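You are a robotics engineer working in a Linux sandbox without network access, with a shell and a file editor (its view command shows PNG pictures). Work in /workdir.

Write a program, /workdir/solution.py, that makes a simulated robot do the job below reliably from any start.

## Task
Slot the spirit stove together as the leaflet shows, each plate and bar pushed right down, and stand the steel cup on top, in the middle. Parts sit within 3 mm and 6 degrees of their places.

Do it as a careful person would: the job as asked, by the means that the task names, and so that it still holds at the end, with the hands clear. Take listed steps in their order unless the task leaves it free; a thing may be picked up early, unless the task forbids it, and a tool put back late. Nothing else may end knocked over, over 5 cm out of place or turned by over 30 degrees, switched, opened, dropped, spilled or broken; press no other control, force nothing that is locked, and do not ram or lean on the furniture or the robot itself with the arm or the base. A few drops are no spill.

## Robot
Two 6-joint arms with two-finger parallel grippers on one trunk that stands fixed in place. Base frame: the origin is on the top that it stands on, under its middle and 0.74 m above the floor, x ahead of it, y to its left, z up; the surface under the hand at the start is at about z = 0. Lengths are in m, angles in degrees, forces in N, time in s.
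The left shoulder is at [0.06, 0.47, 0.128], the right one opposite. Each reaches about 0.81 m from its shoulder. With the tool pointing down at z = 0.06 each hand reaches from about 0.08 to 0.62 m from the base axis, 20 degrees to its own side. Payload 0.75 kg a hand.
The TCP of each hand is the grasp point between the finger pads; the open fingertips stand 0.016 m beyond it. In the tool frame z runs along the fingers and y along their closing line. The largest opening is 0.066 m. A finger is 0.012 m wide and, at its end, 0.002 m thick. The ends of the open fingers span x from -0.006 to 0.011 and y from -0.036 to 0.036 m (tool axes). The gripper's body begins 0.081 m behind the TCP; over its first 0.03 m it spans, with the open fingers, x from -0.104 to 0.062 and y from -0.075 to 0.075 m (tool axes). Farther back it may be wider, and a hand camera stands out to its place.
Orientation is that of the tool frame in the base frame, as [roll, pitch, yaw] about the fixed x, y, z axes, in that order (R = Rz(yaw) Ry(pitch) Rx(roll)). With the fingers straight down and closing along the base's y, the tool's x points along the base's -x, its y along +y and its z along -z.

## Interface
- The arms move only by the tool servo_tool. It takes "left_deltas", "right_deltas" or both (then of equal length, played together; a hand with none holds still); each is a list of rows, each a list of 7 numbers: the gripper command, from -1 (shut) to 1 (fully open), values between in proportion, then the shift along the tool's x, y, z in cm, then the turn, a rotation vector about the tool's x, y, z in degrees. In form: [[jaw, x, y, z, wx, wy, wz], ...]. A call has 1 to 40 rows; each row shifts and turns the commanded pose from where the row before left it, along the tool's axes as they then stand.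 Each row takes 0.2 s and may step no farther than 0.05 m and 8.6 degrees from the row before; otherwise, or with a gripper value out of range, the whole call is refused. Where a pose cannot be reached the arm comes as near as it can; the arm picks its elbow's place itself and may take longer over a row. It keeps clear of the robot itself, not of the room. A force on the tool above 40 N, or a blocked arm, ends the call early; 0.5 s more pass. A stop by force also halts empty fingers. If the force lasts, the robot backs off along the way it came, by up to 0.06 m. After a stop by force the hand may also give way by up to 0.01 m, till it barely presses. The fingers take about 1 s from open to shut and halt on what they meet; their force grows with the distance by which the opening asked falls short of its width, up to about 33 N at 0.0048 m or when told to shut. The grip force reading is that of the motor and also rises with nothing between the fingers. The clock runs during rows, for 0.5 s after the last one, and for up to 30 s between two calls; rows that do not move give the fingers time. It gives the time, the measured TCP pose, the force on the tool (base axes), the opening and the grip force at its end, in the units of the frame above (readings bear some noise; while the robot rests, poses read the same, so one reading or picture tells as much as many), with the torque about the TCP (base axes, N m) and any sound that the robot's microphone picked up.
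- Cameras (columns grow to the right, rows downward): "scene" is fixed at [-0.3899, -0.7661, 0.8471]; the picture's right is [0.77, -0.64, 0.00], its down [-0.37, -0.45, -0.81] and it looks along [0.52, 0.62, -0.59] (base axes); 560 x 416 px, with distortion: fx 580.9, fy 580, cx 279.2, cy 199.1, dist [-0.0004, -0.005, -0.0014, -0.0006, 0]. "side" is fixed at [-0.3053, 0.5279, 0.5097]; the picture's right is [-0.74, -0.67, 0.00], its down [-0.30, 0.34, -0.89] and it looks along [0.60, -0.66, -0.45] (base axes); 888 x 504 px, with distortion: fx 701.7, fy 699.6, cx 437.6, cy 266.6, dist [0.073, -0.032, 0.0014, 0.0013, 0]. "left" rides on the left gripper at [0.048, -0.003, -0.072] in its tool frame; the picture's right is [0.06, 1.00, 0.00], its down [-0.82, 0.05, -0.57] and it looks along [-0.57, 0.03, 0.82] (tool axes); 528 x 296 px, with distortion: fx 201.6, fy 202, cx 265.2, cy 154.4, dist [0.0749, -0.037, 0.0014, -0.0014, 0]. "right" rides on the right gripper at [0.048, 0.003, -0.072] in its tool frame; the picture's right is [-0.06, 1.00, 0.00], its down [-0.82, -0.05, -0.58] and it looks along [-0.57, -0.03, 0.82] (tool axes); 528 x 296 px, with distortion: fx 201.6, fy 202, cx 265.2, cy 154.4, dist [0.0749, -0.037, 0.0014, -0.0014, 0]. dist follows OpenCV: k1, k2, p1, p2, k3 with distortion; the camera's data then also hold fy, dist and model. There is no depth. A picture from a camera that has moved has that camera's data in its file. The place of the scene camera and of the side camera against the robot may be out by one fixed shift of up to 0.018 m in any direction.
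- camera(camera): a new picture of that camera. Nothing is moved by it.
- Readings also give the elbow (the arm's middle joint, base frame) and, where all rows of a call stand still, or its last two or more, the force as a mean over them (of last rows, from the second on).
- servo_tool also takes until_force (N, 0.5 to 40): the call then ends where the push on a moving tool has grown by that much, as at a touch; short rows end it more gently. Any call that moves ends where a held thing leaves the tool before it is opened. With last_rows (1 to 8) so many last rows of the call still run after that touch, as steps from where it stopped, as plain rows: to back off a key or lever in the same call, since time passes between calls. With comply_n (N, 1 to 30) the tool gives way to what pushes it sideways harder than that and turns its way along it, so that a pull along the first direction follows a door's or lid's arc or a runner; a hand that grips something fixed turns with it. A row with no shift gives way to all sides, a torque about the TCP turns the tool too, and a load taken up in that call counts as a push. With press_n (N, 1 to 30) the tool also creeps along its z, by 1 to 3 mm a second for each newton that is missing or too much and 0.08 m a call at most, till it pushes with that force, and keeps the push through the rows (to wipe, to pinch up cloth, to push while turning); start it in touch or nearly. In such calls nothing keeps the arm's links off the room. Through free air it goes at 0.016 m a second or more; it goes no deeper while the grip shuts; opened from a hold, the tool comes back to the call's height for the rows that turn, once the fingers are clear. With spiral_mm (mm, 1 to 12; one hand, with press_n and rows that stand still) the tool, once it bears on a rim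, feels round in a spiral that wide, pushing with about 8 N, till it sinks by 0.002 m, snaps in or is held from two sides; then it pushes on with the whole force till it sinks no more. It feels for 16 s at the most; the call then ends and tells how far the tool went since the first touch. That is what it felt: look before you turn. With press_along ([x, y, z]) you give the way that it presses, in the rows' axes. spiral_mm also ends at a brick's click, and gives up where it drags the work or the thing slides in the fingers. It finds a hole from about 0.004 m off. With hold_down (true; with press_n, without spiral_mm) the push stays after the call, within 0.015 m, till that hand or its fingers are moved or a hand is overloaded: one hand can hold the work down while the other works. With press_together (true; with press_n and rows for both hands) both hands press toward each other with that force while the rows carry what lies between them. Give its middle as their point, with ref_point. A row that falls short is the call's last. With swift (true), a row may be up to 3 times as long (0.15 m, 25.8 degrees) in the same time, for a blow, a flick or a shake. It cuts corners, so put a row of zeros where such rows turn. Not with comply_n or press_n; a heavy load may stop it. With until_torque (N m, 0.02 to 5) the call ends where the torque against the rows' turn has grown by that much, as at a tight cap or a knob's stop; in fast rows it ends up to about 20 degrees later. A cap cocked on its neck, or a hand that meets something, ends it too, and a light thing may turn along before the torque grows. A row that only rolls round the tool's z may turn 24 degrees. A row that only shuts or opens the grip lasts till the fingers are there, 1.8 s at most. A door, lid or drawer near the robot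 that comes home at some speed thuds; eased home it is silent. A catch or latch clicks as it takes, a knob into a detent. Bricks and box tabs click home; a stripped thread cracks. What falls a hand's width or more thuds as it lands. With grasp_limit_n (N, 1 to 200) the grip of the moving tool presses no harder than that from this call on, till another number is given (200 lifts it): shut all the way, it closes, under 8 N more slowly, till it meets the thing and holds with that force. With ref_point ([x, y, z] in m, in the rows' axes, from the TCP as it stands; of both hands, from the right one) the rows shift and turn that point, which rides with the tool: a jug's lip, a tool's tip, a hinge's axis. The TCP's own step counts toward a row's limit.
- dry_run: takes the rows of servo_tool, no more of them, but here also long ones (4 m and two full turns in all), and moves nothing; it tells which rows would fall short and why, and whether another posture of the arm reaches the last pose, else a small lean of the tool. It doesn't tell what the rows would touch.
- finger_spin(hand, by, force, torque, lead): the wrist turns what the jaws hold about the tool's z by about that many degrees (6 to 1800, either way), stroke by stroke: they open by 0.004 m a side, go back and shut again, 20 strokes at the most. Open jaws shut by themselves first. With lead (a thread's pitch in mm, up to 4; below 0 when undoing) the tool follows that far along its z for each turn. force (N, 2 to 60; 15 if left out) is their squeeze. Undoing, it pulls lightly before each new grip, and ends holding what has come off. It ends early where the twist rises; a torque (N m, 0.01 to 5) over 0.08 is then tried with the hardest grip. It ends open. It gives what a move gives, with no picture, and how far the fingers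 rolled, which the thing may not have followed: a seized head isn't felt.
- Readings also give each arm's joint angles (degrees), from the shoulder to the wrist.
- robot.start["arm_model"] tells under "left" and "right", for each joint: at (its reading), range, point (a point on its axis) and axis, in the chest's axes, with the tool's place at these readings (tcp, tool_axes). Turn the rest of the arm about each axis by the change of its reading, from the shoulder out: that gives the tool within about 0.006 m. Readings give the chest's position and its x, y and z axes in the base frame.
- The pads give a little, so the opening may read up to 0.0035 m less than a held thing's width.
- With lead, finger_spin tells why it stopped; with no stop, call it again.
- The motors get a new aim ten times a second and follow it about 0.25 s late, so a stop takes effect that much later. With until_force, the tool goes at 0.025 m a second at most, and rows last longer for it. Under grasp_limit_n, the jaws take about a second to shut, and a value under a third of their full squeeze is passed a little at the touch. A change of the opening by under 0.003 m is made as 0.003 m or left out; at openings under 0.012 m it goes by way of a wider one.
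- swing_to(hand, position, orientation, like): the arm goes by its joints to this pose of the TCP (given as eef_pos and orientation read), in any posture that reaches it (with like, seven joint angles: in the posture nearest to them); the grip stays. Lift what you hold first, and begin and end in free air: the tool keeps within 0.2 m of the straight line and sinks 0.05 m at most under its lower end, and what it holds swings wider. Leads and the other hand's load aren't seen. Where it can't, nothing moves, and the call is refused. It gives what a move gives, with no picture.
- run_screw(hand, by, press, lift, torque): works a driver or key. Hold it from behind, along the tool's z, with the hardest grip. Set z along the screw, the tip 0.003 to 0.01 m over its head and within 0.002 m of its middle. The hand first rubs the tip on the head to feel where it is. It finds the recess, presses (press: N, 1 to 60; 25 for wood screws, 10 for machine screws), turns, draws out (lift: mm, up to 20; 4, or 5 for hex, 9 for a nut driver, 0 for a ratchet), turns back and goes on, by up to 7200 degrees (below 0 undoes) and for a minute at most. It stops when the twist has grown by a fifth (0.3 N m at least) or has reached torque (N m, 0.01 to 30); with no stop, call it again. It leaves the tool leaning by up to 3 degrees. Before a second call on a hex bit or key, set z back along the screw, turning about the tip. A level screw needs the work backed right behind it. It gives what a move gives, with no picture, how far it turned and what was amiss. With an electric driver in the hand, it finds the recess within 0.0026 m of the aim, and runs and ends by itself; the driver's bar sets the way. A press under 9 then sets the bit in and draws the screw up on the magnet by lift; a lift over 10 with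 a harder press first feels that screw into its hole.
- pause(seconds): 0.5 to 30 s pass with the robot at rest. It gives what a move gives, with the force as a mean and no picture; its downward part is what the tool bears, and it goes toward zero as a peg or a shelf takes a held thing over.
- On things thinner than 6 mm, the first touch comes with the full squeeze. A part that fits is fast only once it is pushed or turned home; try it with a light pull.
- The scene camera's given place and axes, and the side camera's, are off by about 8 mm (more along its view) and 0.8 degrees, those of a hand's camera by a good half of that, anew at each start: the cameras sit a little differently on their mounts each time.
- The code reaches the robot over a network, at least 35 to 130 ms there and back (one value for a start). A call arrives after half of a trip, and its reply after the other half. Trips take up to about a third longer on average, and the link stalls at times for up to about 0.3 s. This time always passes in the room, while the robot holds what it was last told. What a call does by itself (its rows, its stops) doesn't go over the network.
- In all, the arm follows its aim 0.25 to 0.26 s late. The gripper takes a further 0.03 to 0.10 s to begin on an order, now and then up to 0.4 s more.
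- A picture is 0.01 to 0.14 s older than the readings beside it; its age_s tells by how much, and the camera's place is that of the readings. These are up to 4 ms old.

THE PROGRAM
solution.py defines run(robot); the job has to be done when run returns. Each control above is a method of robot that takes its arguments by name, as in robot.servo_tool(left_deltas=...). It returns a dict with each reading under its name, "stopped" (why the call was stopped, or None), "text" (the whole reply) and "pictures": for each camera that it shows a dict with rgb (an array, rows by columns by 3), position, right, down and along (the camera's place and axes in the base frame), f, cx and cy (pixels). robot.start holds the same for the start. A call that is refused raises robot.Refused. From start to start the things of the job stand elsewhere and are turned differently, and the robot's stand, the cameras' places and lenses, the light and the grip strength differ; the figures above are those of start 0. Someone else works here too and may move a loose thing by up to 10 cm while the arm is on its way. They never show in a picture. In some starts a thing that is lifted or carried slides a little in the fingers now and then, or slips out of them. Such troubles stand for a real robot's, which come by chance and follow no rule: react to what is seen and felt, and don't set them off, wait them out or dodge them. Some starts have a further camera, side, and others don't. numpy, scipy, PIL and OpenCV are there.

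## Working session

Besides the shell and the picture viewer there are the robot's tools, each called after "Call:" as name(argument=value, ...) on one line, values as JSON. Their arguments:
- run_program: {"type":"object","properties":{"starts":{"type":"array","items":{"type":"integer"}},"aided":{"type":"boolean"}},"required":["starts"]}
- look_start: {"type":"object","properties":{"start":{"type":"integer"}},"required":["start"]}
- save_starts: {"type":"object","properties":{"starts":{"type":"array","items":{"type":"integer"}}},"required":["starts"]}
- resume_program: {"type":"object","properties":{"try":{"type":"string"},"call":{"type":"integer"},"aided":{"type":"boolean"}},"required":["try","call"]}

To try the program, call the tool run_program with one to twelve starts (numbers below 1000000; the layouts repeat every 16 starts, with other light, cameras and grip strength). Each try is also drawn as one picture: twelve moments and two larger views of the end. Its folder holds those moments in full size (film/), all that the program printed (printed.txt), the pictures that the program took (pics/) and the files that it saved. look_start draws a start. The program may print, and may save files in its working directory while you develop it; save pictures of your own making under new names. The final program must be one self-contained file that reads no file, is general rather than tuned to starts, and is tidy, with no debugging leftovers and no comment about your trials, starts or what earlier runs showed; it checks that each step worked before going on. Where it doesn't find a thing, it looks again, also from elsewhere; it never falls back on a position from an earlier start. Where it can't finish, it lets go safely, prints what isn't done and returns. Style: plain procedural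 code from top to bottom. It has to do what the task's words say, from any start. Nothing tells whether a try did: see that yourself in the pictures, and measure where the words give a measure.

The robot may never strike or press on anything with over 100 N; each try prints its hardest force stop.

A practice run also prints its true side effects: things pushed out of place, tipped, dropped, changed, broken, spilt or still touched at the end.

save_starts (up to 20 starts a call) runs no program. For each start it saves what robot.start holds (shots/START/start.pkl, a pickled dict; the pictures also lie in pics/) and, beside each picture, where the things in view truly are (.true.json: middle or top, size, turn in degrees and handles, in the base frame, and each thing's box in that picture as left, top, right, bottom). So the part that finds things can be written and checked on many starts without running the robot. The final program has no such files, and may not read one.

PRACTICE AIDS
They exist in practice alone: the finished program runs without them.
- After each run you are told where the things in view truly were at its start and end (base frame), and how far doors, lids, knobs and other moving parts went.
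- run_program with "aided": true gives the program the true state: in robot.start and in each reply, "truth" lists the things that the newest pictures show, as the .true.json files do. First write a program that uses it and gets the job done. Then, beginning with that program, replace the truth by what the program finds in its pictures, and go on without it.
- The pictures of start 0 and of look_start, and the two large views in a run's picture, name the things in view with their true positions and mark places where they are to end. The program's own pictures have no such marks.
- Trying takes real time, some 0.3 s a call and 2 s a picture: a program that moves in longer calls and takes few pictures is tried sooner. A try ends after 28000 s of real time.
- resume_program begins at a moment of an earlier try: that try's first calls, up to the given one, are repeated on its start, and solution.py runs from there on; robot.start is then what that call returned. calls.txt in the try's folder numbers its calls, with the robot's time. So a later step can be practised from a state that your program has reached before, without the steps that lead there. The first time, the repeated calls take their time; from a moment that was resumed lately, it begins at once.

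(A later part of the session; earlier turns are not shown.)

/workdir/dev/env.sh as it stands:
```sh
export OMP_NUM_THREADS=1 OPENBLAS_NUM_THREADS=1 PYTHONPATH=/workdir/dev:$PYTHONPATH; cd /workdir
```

```bash
. /workdir/dev/env.sh; cat src/c_*.py
```

```text
# ---------------------------------------------------------------- measuring in pictures

ON_TABLE = spread(np.array([0.08, 0.08, 40]), np.array([80, 80, 0.15]))
PUSHED = spread(np.array([0, 0, 2]), np.array([3.5, 3.5, 0]))
SHIFTED = spread(2, 2.5)
ENOUGH = 0.42


def project(shot, points):
    """Pixels of points given in the camera's frame."""
    z = np.maximum(points[..., 2], 1)
    x, y = points[..., 0] / z, points[..., 1] / z
    r = np.minimum(x * x + y * y, 2.6)
    k = shot['dist']
    scale = 1 + k[0] * r + k[1] * r * r
    return np.stack([shot['f'] * (x * scale + 2 * k[2] * x * y + k[3] * (r + 2 * x * x)) + shot['cx'],
                     shot['fy'] * (y * scale + k[2] * (r + 2 * y * y) + 2 * k[3] * x * y) + shot['cy']], -1)


def pick(image, pixels, border=cv2.BORDER_CONSTANT, blend=cv2.INTER_LINEAR):
    return cv2.remap(image, pixels.astype(np.float32), None, blend, borderMode=border)


def edge_samples(shot, shape, T, solids, gap):
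    """Points every few pixels along the edges in view. T and the solids' poses are in the camera's frame."""
    eye = inv(T)[:3, 3]
    edges = [shape['edges']]
    for _, radius, foot, top in shape['tubes'][:2]:
        for s in (-1, 1):
            a = np.arctan2(eye[1], eye[0]) + s * np.arccos(radius / max(np.hypot(eye[0], eye[1]), radius))
            edges.append([[(radius * np.cos(a), radius * np.sin(a), z) for z in (foot, top)]])
    edges = moved(T, np.concatenate(edges))
    run = edges[:, 1] - edges[:, 0]
    count = np.clip(np.round(norm(run, axis=1) * shot['f'] / norm(edges.mean(1), axis=1) / gap), 1, 80).astype(int)
    k = np.repeat(np.arange(len(edges)), count)
    step = run[k] / count[k, None]
    points = edges[k, 0] + step * (np.arange(len(k)) - np.repeat(np.cumsum(count) - count, count) + 0.5)[:, None]
    pixels = project(shot, points)
    along = project(shot, points + step / 2) - project(shot, points - step / 2)
    length = norm(along, axis=1)
    seen = (points[:, 2] > 15) & (length > 0.3) & (pick(shot['free'], pixels[None])[0] > 0.99)
    for solid, at in solids:
        back = inv(at)
        seen[seen] = ~hidden(solid, moved(back, points[seen]), back[:3, 3])
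    points, length = points[seen], length[seen]
    normal = along[seen, ::-1] * (1, -1) / length[:, None]
    inward = np.full(len(points), np.nan)
    if shape['grey']:
        aside = np.c_[normal * points[:, 2:] / shot['f'], np.zeros(len(points))]
        before, after = (hidden(shape['grey'], moved(inv(T), 3 * (points + s * aside)), eye) for s in (-1, 1))
        inward = after.astype(float) - before
    return points, pixels[seen], normal, length, inward


def picture_edges(shot, pixels, normal, inward, reach):
    """Places and strengths of the picture's edges along each sample's normal, every half pixel.
    On the pan's outline they count only where wood gives way to grey, which shadows do not."""
    d = np.arange(-reach - 1.5, reach + 1.6, 0.5)
    line = pixels[:, None] + d[None, :, None] * normal[:, None]
    aside = normal[:, None, ::-1] * (1, -1)
    colour = sum(pick(shot['image'], line + s * aside, cv2.BORDER_REPLICATE, cv2.INTER_CUBIC) for s in (-1, 0, 1)) / 3
    colour = np.maximum(colour, 0)
    slope = norm(colour[:, 2:] - colour[:, :-2], axis=2)
    a, b, c = slope[:, 1:-3], slope[:, 2:-2], slope[:, 3:-1]
    peak = (b > a) & (b >= c)
    place = d[3:-3] + 0.25 * (a - c) / np.minimum(a - 2 * b + c, -1e-6) * peak
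    strength = peak * b * b / (b * b + 0.64 * (colour[:, 3:-3].mean(2) + 4))
    grey = np.log((colour[..., 2] + 10) / (colour[..., 0] + 10)) / 0.4
    jump = grey[:, 6:] - grey[:, :-6]
    outline, inner = np.abs(inward) == 1, inward == 0
    strength[outline] *= 0.1 + 1.4 * np.clip(jump[outline] * inward[outline, None], 0, 1)
    strength[inner] *= 0.15 + 0.85 * np.exp(-(jump[inner] / 0.7) ** 2)
    return place, strength


def nearest_edges(place, strength, reach, blur):
    """For every offset of each sample: the place and weight of the picture edge that it would take."""
    d = np.arange(-reach, reach + 0.1, 0.5)
    taken, weight = place.copy(), np.zeros_like(strength)
    most = min(int(6 * blur), len(d) - 1)
    for k in range(-most, most + 1):
        source, target = slice(max(k, 0), len(d) + min(k, 0)), slice(max(-k, 0), len(d) + min(-k, 0))
        offer = strength[:, source] * np.exp(-0.5 * ((place[:, source] - d[target]) / blur) ** 2)
        taken[:, target] = np.where(offer > weight[:, target], place[:, source], taken[:, target])
        weight[:, target] = np.maximum(offer, weight[:, target])
    weight[:, [0, -1]] = 0
    return taken, weight


def common_error(T, middle, radius):
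    """Covariance of the pose error left when all edges of a patch of that radius in pixels are off alike."""
    cov = spread(0.15 / radius / DEG, norm(middle) / 2000)
    cov[3:, 3:] += np.outer(middle, middle) * (0.2 / radius) ** 2
    return about(inv(T) @ pose(*middle), cov)


def fit_edges(shot, members, T0, cov, solids=()):
    """Fits a rigid group of shapes to the picture from many starts round the pose T0.
    Gives the twist from T0, its information, the share of edge found and the length in view."""
    rng = np.random.default_rng(0)
    size, axes = np.linalg.eigh(cov)
    root = axes * np.sqrt(np.maximum(size, 1e-12))
    x = np.zeros(6)
    for stage in range(3):
        T = T0 @ displaced(root @ x)
        placed = [(shape, T @ local) for shape, local in members]
        samples = [edge_samples(shot, shape, at, placed + list(solids), 4 if stage < 2 else 3) for shape, at in placed]
        points, pixels, normal, length, inward = (np.concatenate(column) for column in zip(*samples))
        if length.sum() < 40:
            return dict(twist=np.zeros(6), info=np.zeros((6, 6)), bias=np.zeros((6, 6)), share=0, length=0)
        push = np.stack([((project(shot, points + e) - pixels) * normal).sum(1) * 20 for e in np.eye(3) / 20], 1)
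        by_twist = np.c_[np.cross(points, push), push] @ adjoint(T)
        slope = by_twist @ root
        doubt = np.percentile(norm(slope, axis=1), 85)
        if stage == 0:
            starts = np.r_[[x], rng.normal(size=(300, 6)) * 1.2]
            reach, blurs = int(np.clip(3 * doubt + 3, 6, 40)), [b for b in (6, 3.5) if b < doubt] + [2, 1.2, 0.8]
        elif stage == 1:
            near = inv(np.eye(6) + slope.T @ slope / len(slope) * 6 / min(doubt, 3) ** 2)
            starts, reach, blurs = np.r_[[x], rng.multivariate_normal(x, near, 120)], 8, [1.2, 0.8]
        else:
            starts, reach, blurs = x[None], 3, [0.8, 0.7]
        place, strength = picture_edges(shot, pixels, normal, inward, reach)
        each = np.arange(len(slope))
        squares = (slope[:, :, None] * slope[:, None]).reshape(-1, 36)
        for blur in blurs:
            taken, weight = nearest_edges(place, strength * length[:, None] / 12, reach, blur)
            for _ in range(3):
                k = np.clip((((starts - x) @ slope.T + reach) * 2 + 0.5).astype(int), 0, 4 * reach)
                w = weight[each, k] / (0.6 * blur) ** 2
                pull = (w * (taken[each, k] + slope @ x)) @ slope
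                starts = np.linalg.solve((w @ squares).reshape(-1, 6, 6) + np.eye(6), pull[..., None])[..., 0]
            order = np.argsort(0.5 * (starts ** 2).sum(1) - w.sum(1) * blur ** 2)
            starts, w = starts[order[:max(len(starts) // 2, 1)]], w[order[0]]
        x = starts[0]
    return dict(twist=root @ x, info=(by_twist * w[:, None]).T @ by_twist, length=length.sum(),
                bias=common_error(T, points.mean(0), norm(pixels.std(0))), share=w.sum() * 0.42 ** 2 * 12 / length.sum())


def free_view(shot):
    """1 where the picture is not taken up by the hand's own fingers."""
    rows, columns = shot['rgb'].shape[:2]
    free = np.zeros((rows, columns), np.uint8)
    free[3:-3, 3:-3] = 1
    if shot['widths']:
        tips = project(shot, moved(inv(THINGS[shot['hand'] + ' camera']['pose']), finger_edges(shot['widths'][shot['hand']])))
        for (back, corner), _, (heel, pad) in tips.reshape(2, 3, 2, 2):
            knee = corner + 2.2 * (back - corner)
            out = np.array([np.sign(back[0] - corner[0]) * columns, 0])
            foot = heel + 5 * (pad - heel)
            cv2.fillPoly(free, [np.array([heel, corner, knee, knee + out, foot + out, foot]).round().astype(np.int32)], 0)
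        free = cv2.erode(free, np.ones((7, 7)))
    return free.astype(np.float32)


def find_fingers(shots):
    """The fingertips stand still in a hand's pictures, and tell how its camera truly sits on the gripper."""
    shot = dict(shots[0], image=np.mean([shot['image'] for shot in shots], axis=0), free=free_view(dict(shots[0], widths=None)))
    camera = THINGS[shot['hand'] + ' camera']
    change = located(None)[1]
    change[:, camera['slot']] = -adjoint(camera['pose'])
    cov = change @ STATE['cov'] @ change.T + spread(0.1, 0.5)
    fingers = [(make_shape((0, 0, 0), finger_edges(shot['widths'][shot['hand']])), np.eye(4))]
    fits = [(fit_edges(shot, fingers, inv(camera['pose']) @ pose(*shift), cov), shift)
            for shift in grid((-5, 0, 5), (-6, 0, 6), (-7, 0, 7))]
    fit, shift = max(fits, key=lambda entry: entry[0]['share'] - norm(entry[1]) / 500)
    if fit['share'] < 0.7:
        return False
    learn(change, 2 * (fit['info'] @ (fit['twist'] + np.r_[0, 0, 0, shift]) + inv(cov) @ fit['twist']), 2 * fit['info'])
    for shot in shots:
        shot['free'] = free_view(shot)
    return True


def make_shot(hand, picture):
    shot = dict(picture, hand=hand, joints=STATE['joints'], widths={h: ARMS[h]['width'] for h in HANDS},
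                image=cv2.GaussianBlur(picture['rgb'].astype(np.float32), (0, 0), 0.5))
    shot['free'] = free_view(shot)
    return shot


def expected(shot, name):
    """Where a thing should be in the camera's frame, and how that changes with the filter's numbers."""
    camera, camera_change = located(shot['hand'] + ' camera', shot['joints'])
    T, change = located(name, shot['joints'])
    return inv(camera) @ T, adjoint(inv(T)) @ (change - camera_change)


def solids_in(shot):
    """Shape and pose in the camera's frame of the known things and of the other gripper, by name."""
    other, joints = OTHER[shot['hand']], shot['joints']
    back = inv(where(shot['hand'] + ' camera', joints))
    shapes = {name: thing['shape'] for name, thing in THINGS.items() if thing['shape'] and known(name)}
    shapes[other + ' gripper'] = hand_shape(shot['widths'][other])
    return {name: (shape, back @ where(name, joints)) for name, shape in shapes.items()}


def fit_thing(shot, name, slack, trust=0):
    """Fits a thing, with all that rides on it, allowing it that much slack from where it should be."""
    T, change = expected(shot, name)
    cov = change @ STATE['cov'] @ change.T
    search = inv(cov + slack) + trust
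    solids = solids_in(shot)
    members = [(shape, inv(T) @ at) for shape, at in map(solids.pop, [name] + carried_by(name))]
    fit = fit_edges(shot, members, T, inv(search), solids.values())
    damping = inv(np.eye(6) + fit['info'] @ fit['bias'])
    twist, info, slope = fit['twist'], damping @ fit['info'], damping @ search @ fit['twist']
    unmoved = inv(inv(cov) + info) @ (info @ twist + slope)
    surprise = (unmoved - twist) @ info @ (unmoved - twist) + unmoved @ inv(cov) @ unmoved
    return dict(fit, shot=shot, name=name, seen=T @ displaced(twist), info=info, slope=slope, surprise=surprise)


def absorb(fit, weight=1):
    T, change = expected(fit['shot'], fit['name'])
    learn(change, weight * (fit['info'] @ twist_of(inv(T) @ fit['seen']) + fit['slope']), weight * fit['info'])


def best_fit(shot, name, slack):
    """Fits a thing ever farther from where it should be; a farther fit has to be clearly the better one."""
    best = fit_thing(shot, name, slack / 16)
    for scale in (1, 10):
        fit = fit_thing(shot, name, slack * scale)
        if fit['share'] > best['share'] + 0.04 and fit['length'] > 0.6 * best['length']:
            best = fit
    return best


def measure(shot, name, slack):
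    """Measures a thing near where it should be. False if the picture does not show it there."""
    fit = best_fit(shot, name, slack)
    if fit['share'] < ENOUGH:
        return False
    if fit['surprise'] > 18:
        twist = fit['twist'] * (np.diag(slack) > 0)
        loosen(name, slack / 4 + np.outer(twist, twist))
    absorb(fit)
    return True


# ---------------------------------------------------------------- finding things by colour

CELL, RIM = 3, 42
TABLE_X, TABLE_Y = np.arange(0, 660, CELL), np.arange(-540, 690, CELL)


def table_view(shot, image, z):
    """An image laid out on the level plane at height z."""
    camera = where(shot['hand'] + ' camera', shot['joints'])
    points = moved(inv(camera), np.stack(np.meshgrid(TABLE_X, TABLE_Y, [z], indexing='ij'), -1)[:, :, 0])
    return pick(image, np.where(points[..., 2:] > 15, project(shot, points), -9))


def colour_maps(shot):
    """How much each pixel has of the things' colours, judged against the wood of the table."""
    light = np.log(cv2.GaussianBlur(shot['image'], (0, 0), 0.5) + 6)
    wood = table_view(shot, shot['free'], 0) > 0.99
    wood &= (TABLE_X[:, None] > 60) & (TABLE_X[:, None] < 500)
    light = light - np.median(table_view(shot, light, 0)[wood], axis=0)
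    blue, green = light[..., 2] - light[..., 0], light[..., 1] - light[..., 0]
    maps = dict(grey=blue / 0.45, dark=np.minimum(blue / 0.35, -light.mean(2) / 0.35), red=(-green - 0.15) / 0.3,
                green=np.minimum(green / 0.1, (green - 0.5 * blue - 0.09) / 0.13),
                gold=np.minimum((-blue - 0.25) / 0.3, (green + 0.35) / 0.15))
    return {colour: (np.clip(value, 0, 1) * shot['free']).astype(np.float32) for colour, value in maps.items()}


def likely_places(shot, name, allowed):
    """The best few (score, pose) for a thing in the allowed cells of the table. Each of its colours has to be there."""
    maps = colour_maps(shot)
    marks = list(THINGS[name]['shape']['marks'])
    for part in carried_by(name):
        marks += [(colour, weight, moved(THINGS[part]['pose'], points)) for colour, weight, points in THINGS[part]['shape']['marks']]
    layers = {key: np.pad(table_view(shot, maps[key[0]], key[1]), RIM)
              for key in {(colour, round(p[2])) for colour, _, points in marks for p in points}}
    full = {colour: sum(max(weight, 0) for c, weight, _ in marks if c == colour) for colour, _, _ in marks}
    rows, columns = allowed.shape
    best, best_yaw = np.zeros(allowed.shape), np.zeros(allowed.shape)
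    for yaw in [0] if THINGS[name]['shape']['turns'] > 2 else np.arange(0, 360, 6) * DEG:
        sums = {colour: np.zeros(allowed.shape, np.float32) for colour in full}
        for colour, weight, points in marks:
            for x, y, z in moved(pose(yaw=yaw), points):
                i, j = RIM + round(x / CELL), RIM + round(y / CELL)
                sums[colour] += layers[colour, round(z)][i:i + rows, j:j + columns] * np.float32(weight / len(points) / full[colour])
        score = allowed * np.exp(sum(np.log(np.maximum(sums[c], 0.05)) * full[c] for c in full) / sum(full.values()))
        best_yaw[score > best] = yaw
        best = np.maximum(best, score)
    places = []
    for _ in range(3):
        i, j = np.unravel_index(best.argmax(), best.shape)
        places.append((best[i, j], pose(TABLE_X[i], TABLE_Y[j], 0, best_yaw[i, j])))
        best[max(i - 8, 0):i + 9, max(j - 8, 0):j + 9] = 0
    return places


def open_cells(name):
    """The cells of the table where a thing can be: clear of the others, and not far from where it last was."""
    def distance(point):
        return np.hypot(TABLE_X[:, None] - point[0], TABLE_Y - point[1])

    allowed = distance(where(name)[:2, 3]) < 160 if known(name) else distance((0, 0)) > 100
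    for arm in ARMS.values():
        allowed &= distance(arm['shoulder']) > 90
    for other in carried_by(None):
        if other != name and known(other):
            allowed &= distance(where(other)[:2, 3]) > 0.85 * sum(THINGS[n]['shape']['size'][0] for n in (name, other))
    return allowed


def detect(shots, name):
    """Looks for a thing on the table in these pictures, and notes its place if it is there."""
    thing, before, allowed = THINGS[name], dict(THINGS[name]), open_cells(name)
    places = [(score, T, shot) for shot in shots for score, T in likely_places(shot, name, allowed) if score > 0.18]
    cov, found = STATE['cov'].copy(), []
    for score, T, shot in sorted(places, key=lambda place: -place[0])[:6]:
        assign(name, None, T, ON_TABLE)
        ray = (inv(T) @ where(shot['hand'] + ' camera', shot['joints']))[:3, 3]
        trust = np.diag([0, 0, (4 * DEG) ** -2, 0, 0, 0])
        trust[3:, 3:] = (np.eye(3) - np.outer(ray, ray) / (ray @ ray)) / 5 ** 2
        fit = fit_thing(shot, name, 0, trust)
        if fit['share'] > ENOUGH:
            found.append((score * fit['share'] * fit['length'] ** 0.25, T, fit))
    if not found:
        thing.update(before)
        STATE['cov'] = cov
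        return False
    _, T, fit = max(found, key=lambda entry: entry[0])
    assign(name, None, T, ON_TABLE)
    thing['astray'] = False
    age_belief(fit['shot']['joints'])
    absorb(fit)
    if name == 'cup':
        STATE['handle'] = sum(map(handle_votes, shots))
    STATE['extent'] = np.maximum(STATE['extent'], T[(0, 1, 1), 3] * (1, 1, -1))
    return True


def unexplained(shot, name):
    """What a picture holds beyond the known things and the room behind them, in three layers: for or against
    this thing's colour, and the strength of edges times the cosine and the sine of twice their direction."""
    def covers(points):
        points = project(shot, points[points[:, 2] > 15]).astype(np.int32)
        area = np.zeros_like(hue)
        return cv2.dilate(cv2.fillConvexPoly(area, cv2.convexHull(points), 1) if len(points) else area, np.ones((5, 5))) > 0

    colour = THINGS[name]['shape']['marks'][0][0]
    hue = 0.35 * colour_maps(shot)[colour] - 0.05 if colour == 'grey' else colour_maps(shot)[colour] - 0.5
    dx, dy = (cv2.Sobel(shot['image'], cv2.CV_32F, *axis, scale=0.25) for axis in ((1, 0), (0, 1)))
    edges = np.dstack([(dy * dy - dx * dx).sum(2), -2 * (dx * dy).sum(2)])
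    edges /= ((dx * dx + dy * dy).sum(2) + 2 * (shot['image'].mean(2) + 4))[..., None]
    solids = solids_in(shot)
    del solids[name]
    for shape, at in solids.values():
        if shape['marks']:
            area = covers(moved(at, shape['edges'][:, 0]))
            hue[area] = np.maximum(hue[area], 0) * (shape['marks'][0][0].replace('dark', 'grey') != colour.replace('dark', 'grey'))
        if len(shape['edges']):
            _, pixels, normals, _, _ = edge_samples(shot, shape, at, solids.values(), 2)
            for (x, y), (a, b) in zip(pixels.round().astype(int), normals):
                patch, way = edges[y - 2:y + 3, x - 2:x + 3], np.array([b * b - a * a, -2 * a * b])
                patch -= np.maximum(patch @ way, 0)[..., None] * way
    back = inv(where(shot['hand'] + ' camera', shot['joints']))
    beyond = covers(moved(back, grid(STATE['extent'][0] + np.arange(70, 900, 10), range(-900, 900, 10), 0)))
    return np.dstack([hue, edges]) * (shot['free'] * ~beyond)[..., None]


def outline_points(shape):
    """Points spread evenly along a shape's edges, and the direction of the edge at each."""
    run = shape['edges'][:, 1] - shape['edges'][:, 0]
    ends = np.cumsum(norm(run, axis=1))
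    along = np.linspace(0, ends[-1], 160, endpoint=False)
    k = np.searchsorted(ends, along)
    ways = run[k] / norm(run[k], axis=1)[:, None]
    return shape['edges'][k, 1] - ways * (ends[k] - along)[:, None], ways


def search(shots, name, near):
    """Looks for a part that may lie anyhow near a point: climbs from many poses to where the pictures hold
    most of its colour and its edges. Notes the best pose, and gives its score."""
    shape = THINGS[name]['shape']
    centre = shape['size'] * (0, 0, 0.5)
    body = DICE.uniform(shape['size'] * (-1, -1, 0), shape['size'], (4000, 3))
    body = body[hidden(shape, body, body + 0.01)][:60]
    rim, ways = outline_points(shape)
    sides = Rotation.from_quat(DICE.normal(size=(300, 4))).apply((0, 0, 1))
    in_sight = np.array([~hidden(shape, rim, centre + 250 * side) for side in sides])
    points = np.r_[body, rim, rim + ways] - centre
    views = [(shot, where(shot['hand'] + ' camera', shot['joints']), unexplained(shot, name)) for shot in shots]
    count = 12000
    angles = np.c_[DICE.integers(4, size=count) * 90 + DICE.normal(0, 25, count) * (DICE.random(count) < 0.6),
                   DICE.normal(0, 20, count) * DICE.random(count) ** 2, DICE.uniform(0, 360, count)]
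    turns = Rotation.from_euler('xyz', angles, degrees=True).as_matrix()
    places = np.c_[DICE.normal(near[:2], 55, (count, 2)), DICE.uniform(0, 60, count)]
    for step in 0.89 ** np.arange(28):
        cloud = points @ turns.transpose(0, 2, 1)
        places[:, 2] = np.maximum(places[:, 2], -cloud[..., 2].min(1))
        cloud = (cloud + places[:, None]).astype(np.float32)
        score = turns[:, 2, 2] / 35 - cloud[..., 2].min(1) / 600 - norm(places[:, :2] - near[:2], axis=1) / 2000
        for shot, camera, layers in views:
            pixels = project(shot, moved(inv(camera).astype(np.float32), cloud))
            found = pick(cv2.GaussianBlur(layers, (0, 0), 1 + 5 * step), pixels[:, :-len(rim)])
            a, b = np.moveaxis(pixels[:, -len(rim):] - pixels[:, len(body):-len(rim)], 2, 0)
            match = (found[:, len(body):, 1] * (a * a - b * b) + found[:, len(body):, 2] * 2 * a * b) / (a * a + b * b + 0.05)
            seen = in_sight[(((camera[:3, 3] - places)[:, None] @ turns)[:, 0] @ sides.T).argmax(1)]
            score += (found[:, :len(body), 0].mean(1) + (seen * (match * (1.6 + 5 * step) - 0.1)).mean(1)) / len(views)
        best = np.arange(count) if step == 1 else score.reshape(-1, 12).argmax(1) + np.arange(0, len(score), 12)
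        best = best[np.argsort(-score[best])][:int(30 + 250 * step)]
        leap = DICE.normal(size=(len(best), 12, 6)) * step * DICE.random((len(best), 12, 1)) * (np.arange(12) > 1)[:, None]
        turns = Rotation.from_rotvec(leap[..., :3].reshape(-1, 3) / 2).as_matrix() @ np.repeat(turns[best], 12, 0)
        turns[1::12] *= (1, -1, -1)
        places = (places[best, None] + leap[..., 3:] * 22).reshape(-1, 3)
    T = pose(*places[0])
    T[:3, :3] = turns[0]
    assign(name, None, T @ pose(*-centre), about(pose(*centre), spread(3, 2.5)))
    return score.max()


def handle_votes(shot):
    """For every third degree round the cup, how much that direction looks like the top of the handle."""
    grey = colour_maps(shot)['grey']
    camera = inv(where(shot['hand'] + ' camera', shot['joints']))
    middle, votes = where('cup')[:2, 3], []
    for direction in np.arange(0, 360, 3) * DEG:
        at = camera @ pose(*middle, yaw=direction)
        left, bar, right = (pick(grey, project(shot, moved(at, grid(range(37, 53, 3), y, 62)))[None]) for y in (-7, 0, 7))
        votes.append(np.mean(np.maximum(bar - np.maximum(left, right), 0)))
    return np.array(votes)


def handle_direction():
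    return STATE['handle'].argmax() * 3 * DEG
```

```bash
. /workdir/dev/env.sh; cat src/d_*.py src/e_*.py
```

```text
# ---------------------------------------------------------------- keeping clear

def hand_balls(opening):
    """Balls (x, y, z, radius) that fill a gripper, in the tool frame; the fingers' come first."""
    balls = [(x, s * (opening / 2 + y), z, r) for s in (-1, 1)
             for x, y, z, r in ((4, 1, 11, 5), (3, 4, 0, 9), (2, 9, -18, 15), (0, 15, -42, 22), (0, 15, -66, 25))]
    balls += [(x, y, -102, 25) for x in (-82, -40, 0, 40) for y in (-53, -18, 18, 53)]
    balls += [(x, y, -135, 32) for x in (-76, -25, 25) for y in (-30, 30)]
    return np.array(balls + [(48, 0, -78, 16), (0, 0, -170, 42), (0, 0, -205, 42)], float)


def arm_balls(hand, q, opening, load=None):
    """Balls that fill the gripper, its load (name and pose in the gripper) and the arm's links."""
    frames = arm_frames(hand, q + ARMS[hand]['error'][:6])
    balls = hand_balls(opening)
    if load:
        x, y, z = THINGS[load[0]]['shape']['size']
        points = moved(load[1], grid(np.linspace(-x, x, 7), (-y, y), (0, z / 2, z)))
        balls = np.r_[balls, np.c_[points, np.zeros(len(points))]]
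    balls[:, :3] = moved(frames[5], balls[:, :3])
    links = np.r_[np.linspace(frames[3, :3, 3], frames[2, :3, 3], 7), np.linspace(frames[2, :3, 3], frames[1, :3, 3], 5)]
    return np.r_[balls, np.c_[links, np.full(len(links), 42)]]


def load_of(hand):
    return next(((name, THINGS[name]['pose']) for name in carried_by(hand + ' gripper')), None)


def surroundings(ignore=()):
    """Boxes to keep clear of: the things, the table, the robot's post, and the room behind and beside the job."""
    boxes = [(pose(z=-100), (2000, 2000, 100)), (pose(x=-12), (52, 52, 110)), (pose(x=15, pitch=-17 * DEG), (25, 25, 600))]
    for name, thing in THINGS.items():
        if thing['shape'] and known(name) and not holder_of(name) and name not in ignore:
            T, shape = where(name), thing['shape']
            pieces = [*shape['boxes'], *(np.array([(-r, -r, foot), (r, r, top)]) for _, r, foot, top in shape['tubes'])]
            boxes += [(T @ pose(*(low + high) / 2), (high - low) / 2) for low, high in pieces]
            if name == 'cup' and not thing['on'] and not thing['astray']:
                boxes.append((pose(*T[:2, 3], 40, handle_direction()) @ pose(x=46), (14, 4, 25)))
    far, left, right = STATE['extent']
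    boxes.append((pose(far + 25, pitch=20 * DEG) @ pose(x=100), (100, 2000, 290)))
    boxes += [(pose(400, y), (200, 150, 170)) for y in (left + 280, -right - 280)]
    return np.array([inv(T) for T, _ in boxes]), np.array([half for _, half in boxes], float)


def gap_to_boxes(balls, boxes):
    back, half = boxes
    local = balls[:, :3] @ back[:, :3, :3].transpose(0, 2, 1) + back[:, None, :3, 3]
    return (norm(np.maximum(np.abs(local) - half[:, None], 0), axis=2) - balls[:, 3]).min()


def gap_between(balls, others):
    return (norm(balls[:, None, :3] - others[:, :3], axis=2) - balls[:, 3:] - others[:, 3]).min()


def present_balls(hand):
    return arm_balls(hand, STATE['joints'][hand], ARMS[hand]['width'], load_of(hand))


def in_range(q):
    return bool(np.all(q > LEAST) and np.all(q < MOST))


# ---------------------------------------------------------------- moving

PLAY = np.array([0.06, 0.75, 0.36, 0.15, 0.2, 0.13]) * DEG
SLIGHT = np.array([0.25, 0.25, 4]) * DEG
PARKED = {hand: np.array([s * -10, -32, 108, 0, 95, 0]) * DEG for hand, s in (('left', 1), ('right', -1))}


class Setback(Exception):
    """A step did not work out and has to be planned anew."""


def holds(hand):
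    return ARMS[hand]['width'] > max(ARMS[hand]['grip']['span'] - 4, 0.6)


def play_rows(hand, rows, **options):
    """Sends rows to one hand. It is a setback if a plain move ends early or a held thing is gone."""
    robot, arm = STATE['robot'], ARMS[hand]
    for i in range(0, len(rows), 40):
        part = [[arm['opening'] / 33 - 1] + [float(v) for v in row] for row in rows[i:i + 40]]
        try:
            reply = note(robot.servo_tool(**{hand + '_deltas': part}, **options))
        except robot.Refused as refusal:
            raise Setback(f'a move of the {hand} arm was refused ({refusal})')
        if reply['stopped']:
            arm.update(way=np.zeros(6), lag=np.zeros(3))
        for holder in HANDS:
            if load_of(holder) and ARMS[holder]['opening'] == 0 and not holds(holder):
                raise Setback(f'the {load_of(holder)[0]} has slipped from the {holder} hand')
        if reply['stopped'] and not options:
            raise Setback(f"the {hand} arm {reply['stopped']}")


def follow(hand, path):
    """Leads the arm from where it is through these joint readings. A joint that turns round
    first gets the extra that its friction swallows."""
    arm, q = ARMS[hand], STATE['joints'][hand]
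    T = arm_frames(hand, q + PLAY * arm['way'])[-1]
    turned_at, rows = q, []
    for q in path:
        decided = np.abs(q - turned_at) > 0.6 * PLAY
        arm['way'] = np.where(decided, np.sign(q - turned_at), arm['way'])
        turned_at = np.where(decided, q, turned_at)
        step = twist_of(inv(T) @ arm_frames(hand, q + PLAY * arm['way'])[-1])
        count = int(max(norm(step[:3]) / (8.3 * DEG), norm(step[3:]) / 45)) + 1
        for k in range(count):
            shift = displaced(step * k / count)[:3, :3].T @ step[3:]
            rows.append(np.r_[shift / 10, step[:3] / DEG] / count)
        T = T @ displaced(step)
    arm['lag'] = np.zeros(3)
    play_rows(hand, rows)


def steer(hand, goal, pace=12):
    """Moves the gripper straight to a true pose, by so many mm a row."""
    start = where(hand + ' gripper')
    step = twist_of(inv(start) @ goal)
    count = int(norm(step[3:]) / pace) + 1
    path = [readings_for(hand, start @ displaced(step * (k + 1) / count)) for k in range(count)]
    if not all(np.all(q > LEAST - 6 * DEG) and np.all(q < MOST + 4 * DEG) for q in path):
        raise Setback(f'the {hand} arm does not reach')
    follow(hand, path)


def nudge(hand, point, shift, turn=(0, 0, 0), pace=6):
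    """Shifts a point of the gripper, with no more than a slight turn, which the joints follow far more finely.
    What is left over sideways still comes with the next moves, and is noted as lag."""
    arm, q, start = ARMS[hand], STATE['joints'][hand], where(hand + ' gripper')
    turn = np.clip(turn, -SLIGHT, SLIGHT)
    goal = displaced(np.r_[turn, moved(start, point) + shift]) @ pose(*-moved(start, point)) @ start
    aim = readings_for(hand, goal)
    step = np.array([turn / DEG, (arm_frames(hand, aim) - arm_frames(hand, q))[-1, :3, 3] / 10])
    step = step @ arm_frames(hand, q + PLAY * arm['way'])[-1, :3, :3]
    count = int(norm(step[1]) * 10 / pace) + 1
    arm['way'] = np.clip(arm['way'] + (aim - q) / PLAY, -1, 1)
    play_rows(hand, [step[::-1].ravel() / count] * count)
    arm['lag'] = (arm['lag'] + moved(goal - where(hand + ' gripper'), point)) * (0.4, 0.4, 0)


def bring(hand, goal, point, slant):
    """Takes a point of the gripper to where it is in the goal pose, finely unless it is tilted by more than slant degrees."""
    start = where(hand + ' gripper')
    turn = twist_of(goal @ inv(start))[:3]
    if norm(turn[:2]) > slant * DEG or abs(turn[2]) > 4 * DEG:
        steer(hand, goal, 8)
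    else:
        nudge(hand, point, moved(goal - start, point) - ARMS[hand]['lag'], turn * (0.5, 0.5, 1))


def lift(hand, height):
    """Draws the gripper straight up, gently at first."""
    start = where(hand + ' gripper')
    for step in [step for step in (5, 15, 45) if step < height - 15] + [height]:
        steer(hand, raised(start, step), 9)


def set_jaws(hand, opening):
    ARMS[hand]['opening'] = opening
    play_rows(hand, [np.zeros(6)])


def lifted_posture(hand, q, angle):
    """The posture with the upper arm swung back by an angle and the tool turned as before."""
    T = arm_frames(hand, q)[-1]
    wrist = arm_frames(hand, q - np.eye(6)[1] * angle)[3, :3, 3]
    T[:3, 3] = wrist + T[:3, 2] * ARMS[hand]['lengths'][2]
    return np.clip(arm_joints(hand, T), LEAST, MOST)


def detours(hand, start, goal):
    """Lists of stops between two postures: the plain ways first, then ways picked at random."""
    for first, last, *via in ((0, 0), (0, 8), (8, 8), (0, 16), (16, 16), (26, 26), (16, 16, PARKED[hand])):
        yield [start, lifted_posture(hand, start, first * DEG), *via, lifted_posture(hand, goal, last * DEG), goal]
    for _ in range(25):
        first, last = (raised(arm_frames(hand, q)[-1], DICE.uniform(0, 90)) for q in (start, goal))
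        via = pose(*DICE.normal((0, 0, 70), 80)) @ arm_frames(hand, (start + goal) / 2)[-1]
        stops = np.array([arm_joints(hand, T) for T in (first, via, last)])
        if in_range(stops):
            yield [start, *stops, goal]


def smooth_path(hand, stops):
    """Postures a row apart through the stops, slow at both ends."""
    fine = np.concatenate([np.linspace(a, b, 30) for a, b in zip(stops, stops[1:])])
    tools = np.array([arm_frames(hand, q)[-1] for q in fine])
    shifts = norm(np.diff(tools[:, :3, 3], axis=0), axis=1)
    turns = norm(np.diff(tools[:, :3, :3], axis=0), axis=(1, 2)) / np.sqrt(2)
    rows = np.r_[0, np.cumsum(np.maximum(shifts / 36, turns / (7.8 * DEG)) + 1e-6)]
    count = int(rows[-1]) + 3
    ease = np.cumsum(np.minimum(np.minimum(np.arange(count) + 1, count - np.arange(count)), 3))
    return np.array([np.interp(ease / ease[-1] * rows[-1], rows, joint) for joint in fine.T]).T


def route(hand, goal, margin=22):
    """A way through the air to these joint readings that keeps a margin, or None if there is none."""
    start = STATE['joints'][hand]
    boxes, other = surroundings(), present_balls(OTHER[hand])
    opening, load = max(ARMS[hand]['opening'], ARMS[hand]['width']), load_of(hand)

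    def gap(q):
        balls = arm_balls(hand, q, opening, load)
        return min(gap_to_boxes(balls, boxes), gap_between(balls, other) - 10)

    ends = [(gap(q), arm_frames(hand, q)[-1, :3, 3]) for q in (start, goal)]

    def is_clear(q):
        at = arm_frames(hand, q)[-1, :3, 3]
        return gap(q) >= min(margin, *(there + margin / 110 * norm(at - point) - 3 for there, point in ends))

    paths = (smooth_path(hand, stops) for stops in detours(hand, start, goal))
    return next((path for path in paths if all(map(is_clear, path))), None)


def travel(hand, goal):
    """Goes through the air to these joint readings; the other arm makes room if it must."""
    path = route(hand, goal)
    if path is None or gap_between(arm_balls(hand, goal, 66, load_of(hand)), present_balls(OTHER[hand])) < 15:
        away = route(OTHER[hand], PARKED[OTHER[hand]])
        if away is not None:
            follow(OTHER[hand], away)
        path = route(hand, goal)
    if path is None:
        path = route(hand, goal, 10)
    if path is None:
        raise Setback(f'no free way for the {hand} arm')
    follow(hand, path)


def park(hand):
    if np.abs(STATE['joints'][hand] - PARKED[hand]).max() > 5 * DEG:
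        travel(hand, PARKED[hand])


def look(hand):
    """Lets the arms come to rest and takes a picture with this hand's camera."""
    robot = STATE['robot']
    note(robot.pause(seconds=0.5))
    shot = make_shot(hand, robot.camera(camera=hand)['pictures'][hand])
    age_belief(shot['joints'])
    return shot


def camera_pose(hand, target, azimuth, steepness, distance):
    """The gripper pose that puts the target in the free part of its camera's picture."""
    ray = pose(yaw=azimuth, pitch=steepness)[:3, 0]
    T = pose(*(target - distance * ray), azimuth, steepness + 110 * DEG)
    return T @ pose(*-THINGS[hand + ' camera']['pose'][:3, 3])


def strain(q):
    """The cost of a posture: a straight arm and joints near their ends position badly."""
    _, _, elbow, forearm, wrist, roll = np.abs(q) / DEG
    return (max(50 - elbow, 0) / 12 + max(36 - elbow, 0) / 3 + max(30 - wrist, 0) / 12 + max(wrist - 108, 0) / 10
            + max(forearm - 50, 0) / 50 + max(roll - 145, 0) / 15 + roll / 400)


def length_in_view(hand, q, name):
    """How many pixels of a thing's edges the hand's camera would see from a posture."""
    shot = dict(ARMS[hand]['lens'], joints={**STATE['joints'], hand: q}, widths={h: ARMS[h]['width'] for h in HANDS})
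    solids = solids_in(shot)
    return edge_samples(shot, *solids[name], solids.values(), 8)[3].sum()


def go_and_watch(hands, name, steepness=35, distance=190, below=0):
    """Brings one of these hands to where its camera sees a thing well, and so far below it too:
    aslant to a plate, and from another side than the last times. Gives the hand."""
    thing, boxes, views, free = THINGS[name], surroundings(), [], []
    T, target = where(name), middle_of(name) - (0, 0, below)
    for hand in hands:
        for azimuth, steep, far in grid(np.arange(0, 360, 12) * DEG, (25, 35, 45, 55, 70), (190, 230, 280, 340)):
            q = readings_for(hand, camera_pose(hand, target, azimuth, steep * DEG, far))
            if in_range(q):
                slant = 0 if name in LOOSE or T[2, 2] < 0.8 else np.arcsin(abs(np.sin(azimuth - yaw_of(T)))) / DEG - 42
                views.append((abs(far - distance) / 90 + abs(steep - steepness) / 25 + (slant / 28) ** 2 + strain(q)
                              + norm(q - STATE['joints'][hand]) / 4
                              + sum(3 * (np.cos(azimuth - side) > 0.88) for side in thing['sides'][-2:]), hand, azimuth, far, q))
    for cost, hand, azimuth, far, q in sorted(views, key=lambda view: view[0]):
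        balls = arm_balls(hand, q, 66)
        if len(free) < 60 and gap_to_boxes(balls, boxes) > 25 and gap_between(balls, present_balls(OTHER[hand])) > 45:
            free.append((cost - 2 * np.log(length_in_view(hand, q, name) * far + 1), hand, azimuth, q))
    for _, hand, azimuth, q in sorted(free, key=lambda view: view[0])[:20]:
        ARMS[hand]['opening'] = 66
        path = route(hand, q)
        if path is not None:
            thing['sides'].append(azimuth)
            follow(hand, path)
            return hand
    raise Setback(f'no place to look at the {name} from')


# ---------------------------------------------------------------- planning grips

PINCH = np.array([4, 0, 15.5])
ENTRY = {'burner': 7, 'flame ring': 8, 'first side plate': 16, 'second side plate': 16, 'vent plate': 76,
         'door plate': 76, 'long bar': 14, 'short bar': 26, 'cup': 0}
RESTS_ON = {'flame ring': ('burner',)}
NARROWS = {'first side plate': [(58.5, 50, 13), (58.5, 62, 13)], 'second side plate': [(58.5, 50, 13), (58.5, 62, 13)],
           'vent plate': [(68.5, 14, 13), (68.5, 26, 13)], 'door plate': [(14, 59, 34), (68.5, 26, 13)],
           'long bar': [(x, 13, 26) for x in (14, 26, 38, 48)], 'short bar': [(x, 13, 26) for x in (14, 26, 38)]}


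def is_round(name):
    return THINGS[name]['shape']['turns'] > 2


def alike(name, T):
    """All poses in which the thing looks as it does in T."""
    turns = THINGS[name]['shape']['turns']
    return [T @ pose(yaw=2 * np.pi * k / turns) for k in range(turns)]


def make_grip(cost, T, span, opening, skew=0, aside=0):
    """A grip with the fingertips at T on a thing that is span thick there. Its two poses, in the thing's frame, are
    the gripper's when it holds, and before: then it may be skew to a plate, or stand aside along it."""
    pivot = pose(*PINCH - (0, 0, 9))
    shut = T @ pose(*-PINCH)
    return dict(cost=cost, span=span, opening=opening, skew=skew, shut=shut, open=pose(x=aside) @ shut @ pivot @ rolled(skew) @ inv(pivot))


def top_grips(name, tilts=None):
    """The ways to hold a thing from its top."""
    half, _, height = THINGS[name]['shape']['size']
    span, opening = {'burner': (56, 66), 'flame ring': (51, 66), 'cup': (4, 26)}.get(name, (3, 26))
    if name == 'cup':
        spots = [(0, y, 50) for y in (-31.2, 31.2)]
    elif is_round(name):
        spots = [(0, 0, 16 if name == 'burner' else 5)]
    elif height > 30:
        spots = [(s * x, 0, 57) for x in (0, 20, 35, 52) if x < half - 20 for s in (-1, 1)[:1 + (x > 0)]]
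    else:
        spots = [(s * x, 0, 13.5) for x in (19, 30, 40) for s in (-1, 1)]
    tilts = tilts or ((0, 15, 28, 40) if is_round(name) else (0, -12, 12, -22, 22, -32, 32))
    return [make_grip(abs(x) / 50 + (tilt / 25) ** 2, pose(x + max(tilt - 35, 0) / 4, y, z + abs(tilt) / 15, pitch=(180 - tilt) * DEG),
                      span, opening) for x, y, z in spots for tilt in tilts]


def odd_grips(name):
    """More ways, for a thing that has fallen: steeper ones, a plate's faces from any edge, or across a narrow part of it."""
    if is_round(name):
        return top_grips(name, (50, 60))
    shape, grips = THINGS[name]['shape'], []
    half, _, height = shape['size']
    depth = min(height / 2, 17)
    spots = [(x, z, facing) for x in (-44, -20, 20, 44) for z, facing in ((height - depth, 180), (depth, 0))]
    spots += [(s * (half - 11), z, -s * 90) for s in (-1, 1) for z in np.arange(13, height, 25)]
    for x, z, facing in spots:
        if hidden(shape, np.array([(x, 0, z)]), np.array([x, 1, z])):
            grips += [make_grip(3 + abs(tilt) / 45 + (skew / 16) ** 2, pose(x, 0, z, pitch=(facing + tilt) * DEG), 3, 20 + abs(skew) / 3, skew)
                      for tilt, skew, _ in grid(range(-50, 51, 25), range(-36, 37, 18), 0)]
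    for x, z, span in NARROWS[name]:
        tab = span < 20
        grips += [make_grip(8 * tab + x / 50 + (tilt / 10) ** 2, pose(s * x, -1.5, z) @ rolled(90) @ pose(yaw=(spin + 90 * tab) * DEG, pitch=tilt * DEG),
                            span, span + (4 if tab else 14), aside=s * tab) for s, spin, tilt in grid((-1, 1), (0, 180), (-20, -10, 0, 10, 20))]
    return grips


def way_in(name, T):
    """The direction in which the gripper comes to the pose T at a thing."""
    return T[:3, 2] if THINGS[name]['astray'] else np.array([0, 0, -1])


def effort(hand, grip, T, back, boxes):
    """The cost of having the gripper at T, and shifted back from there; infinite if it cannot be.
    After repeated setbacks chance is mixed in, so that other ways get tried."""
    low, near, high = (arm_joints(hand, pose(*back * part) @ T) - ARMS[hand]['error'][:6] for part in (0, 0.3, 1))
    if not (in_range(low) and in_range(high)) or np.abs(high - low).max() > 60 * DEG:
        return np.inf
    gap = min(gap_to_boxes(arm_balls(hand, q, grip[width]), boxes) for q, width in ((low, 'opening'), (low, 'span'), (near, 'opening')))
    chance = max(STATE['setbacks'] - 1, 0) * DICE.random()
    return max(strain(low), strain(high)) + 1.5 * max(3 - gap, 0) + chance if gap > -3.5 else np.inf


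def best_setting(hand, name, seat, grip, rise, boxes):
    """(cost, pose) for the one of a seat's like poses that suits the grip best."""
    return min(((effort(hand, grip, T @ grip['shut'], np.array([0, 0, rise]), boxes), T) for T in alike(name, seat)), key=lambda entry: entry[0])


def best_taking(hand, name, grip, boxes):
    """(cost, pose) for the one of a thing's like poses that suits the grip best; a cup's handle has to be out of the way."""
    poses, rise = alike(name, where(name)), rise_for(name, THINGS[name]['on'])
    if name == 'cup' and not THINGS[name]['astray']:
        poses = [T for T in poses if (T[:3, :3] @ moved(grip['open'], PINCH)) @ pose(yaw=handle_direction())[:3, 0] < 18]
    return min(((effort(hand, grip, T @ grip['open'], -rise * way_in(name, T @ grip['open']), boxes), T) for T in poses), key=lambda entry: entry[0])


def present_grip(hand):
    return dict(ARMS[hand]['grip'], cost=0, shut=inv(load_of(hand)[1]))


def passing_cost(giving, taking):
    """The cost of changing from one grip to another in mid-air; infinite if the grippers would not keep apart."""
    a, b = hand_balls(giving['span'] + 7), hand_balls(taking['opening'])
    a[:, :3], b[:, :3] = moved(giving['shut'], a[:, :3]), moved(taking['shut'], b[:, :3])
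    between = inv(giving['shut']) @ taking['shut']
    return 1 + between[0, 0] + 4 * max(0.3 - between[2, 2], 0) if gap_between(a, b) > 14 else np.inf


def rise_for(name, base):
    """How far a thing has to be above its place on a base to be well clear of it."""
    return ENTRY[name] + 35 if base == 'pan' else 50


def plan(name, seat):
    """The cheapest way to bring a thing to its seat: its cost, and the hands and grips that hold it in turn.
    Plates change hands in mid-air, round things by way of the table."""
    boxes, holder, usual = surroundings((name,) + RESTS_ON.get(name, ())), holder_of(name), top_grips(name)
    if holder:
        queue = [(0, 0, [(holder, present_grip(holder))])]
    else:
        ways = [(hand, grip) for hand in HANDS for grip in usual + (odd_grips(name) if THINGS[name]['astray'] else [])]
        queue = sorted((grip['cost'] / 2 + best_taking(hand, name, grip, boxes)[0], i, [(hand, grip)]) for i, (hand, grip) in enumerate(ways))
    if not is_round(name):
        usual += [dict(grip, shut=pose(yaw=np.pi) @ grip['shut'], open=pose(yaw=np.pi) @ grip['open']) for grip in usual]
    best, tried = (np.inf, []), set()
    while queue and queue[0][0] < best[0]:
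        cost, _, chain = heapq.heappop(queue)
        hand, grip = chain[-1]
        if (hand, id(grip), len(chain) > 1) in tried:
            continue
        tried.add((hand, id(grip), len(chain) > 1))
        if is_round(name) or grip['span'] == 3:
            total = cost + grip['cost'] / 2 + best_setting(hand, name, seat, grip, rise_for(name, 'pan'), boxes)[0]
            best = min(best, (total, chain), key=lambda way: way[0])
        for following in usual if cost + 4 < best[0] else ():
            extra = following['cost'] / 8 + (0 if is_round(name) else passing_cost(grip, following))
            for taker in HANDS if is_round(name) else [OTHER[hand]]:
                heapq.heappush(queue, (cost + 4 + extra, DICE.random(), chain + [(taker, following)]))
    return best


def meeting_place(giver, name, grip):
    """Joint readings for the giver at which the other hand can take the plate from it with this grip."""
    taker, held, boxes, options = OTHER[giver], THINGS[name]['pose'], surroundings(), []
    mean = inv(held)[:3, 2] + grip['shut'][:3, 2]
    axis = np.cross(mean, (0, 0, -1))
    level = displaced(np.r_[axis / (norm(axis) + 1e-9) * max(np.arccos(-mean[2] / norm(mean)) - 15 * DEG, 0), 0, 0, 0])
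    for extra, lean in ((0, pose()), (1, rolled(30)), (1, rolled(-30)), (1, pose(pitch=30 * DEG)), (1, pose(pitch=-30 * DEG))):
        for x, y, z in grid((200, 250, 300, 350), (-80, 0, 80), (145, 195)):
            for yaw in np.arange(0, 360, 15) * DEG:
                T = pose(x, y, z, yaw) @ lean @ level @ pose(z=-THINGS[name]['shape']['size'][2] / 2)
                ends = [(giver, T @ inv(held), 55), (taker, T @ grip['shut'], 70)]
                if all(in_range(arm_joints(hand, at)) for hand, at, _ in ends):
                    postures = np.array([readings_for(hand, at @ pose(z=-back * part)) for part in (0, 1) for hand, at, back in ends])
                    if in_range(postures) and np.abs(postures[:2] - postures[2:]).max() < 60 * DEG:
                        options.append((extra + sum(map(strain, postures)) + norm(postures[0] - STATE['joints'][giver]) / 5, *postures[:2]))
    for _, give, take in sorted(options, key=lambda option: option[0]):
        a, b = arm_balls(giver, give, 10, (name, held)), arm_balls(taker, take, 26)
        if min(gap_to_boxes(a, boxes), gap_to_boxes(b, boxes)) > 25 and gap_between(arm_balls(giver, give, 10), b) > 8:
            return give
    raise Setback(f'the hands find no place to pass the {name}')


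def free_spot(hand, name):
    """A clear place on the table for the held thing, as near to both arms as can be."""
    boxes, spots = surroundings(), []
    for x, y, _ in grid(range(140, 440, 20), range(-300, 401, 20), 0):
        if gap_to_boxes(np.array([[x, y, 0, THINGS[name]['shape']['size'][0]]]), (boxes[0][1:], boxes[1][1:])) > 30:
            spots.append((max(norm(arm['shoulder'][:2] - (x, y)) for arm in ARMS.values()), pose(x, y)))
    for _, spot in sorted(spots, key=lambda entry: entry[0]):
        if best_setting(hand, name, spot, present_grip(hand), 50, boxes)[0] < 8:
            return spot
    raise Setback(f'no room to put the {name} down')
```

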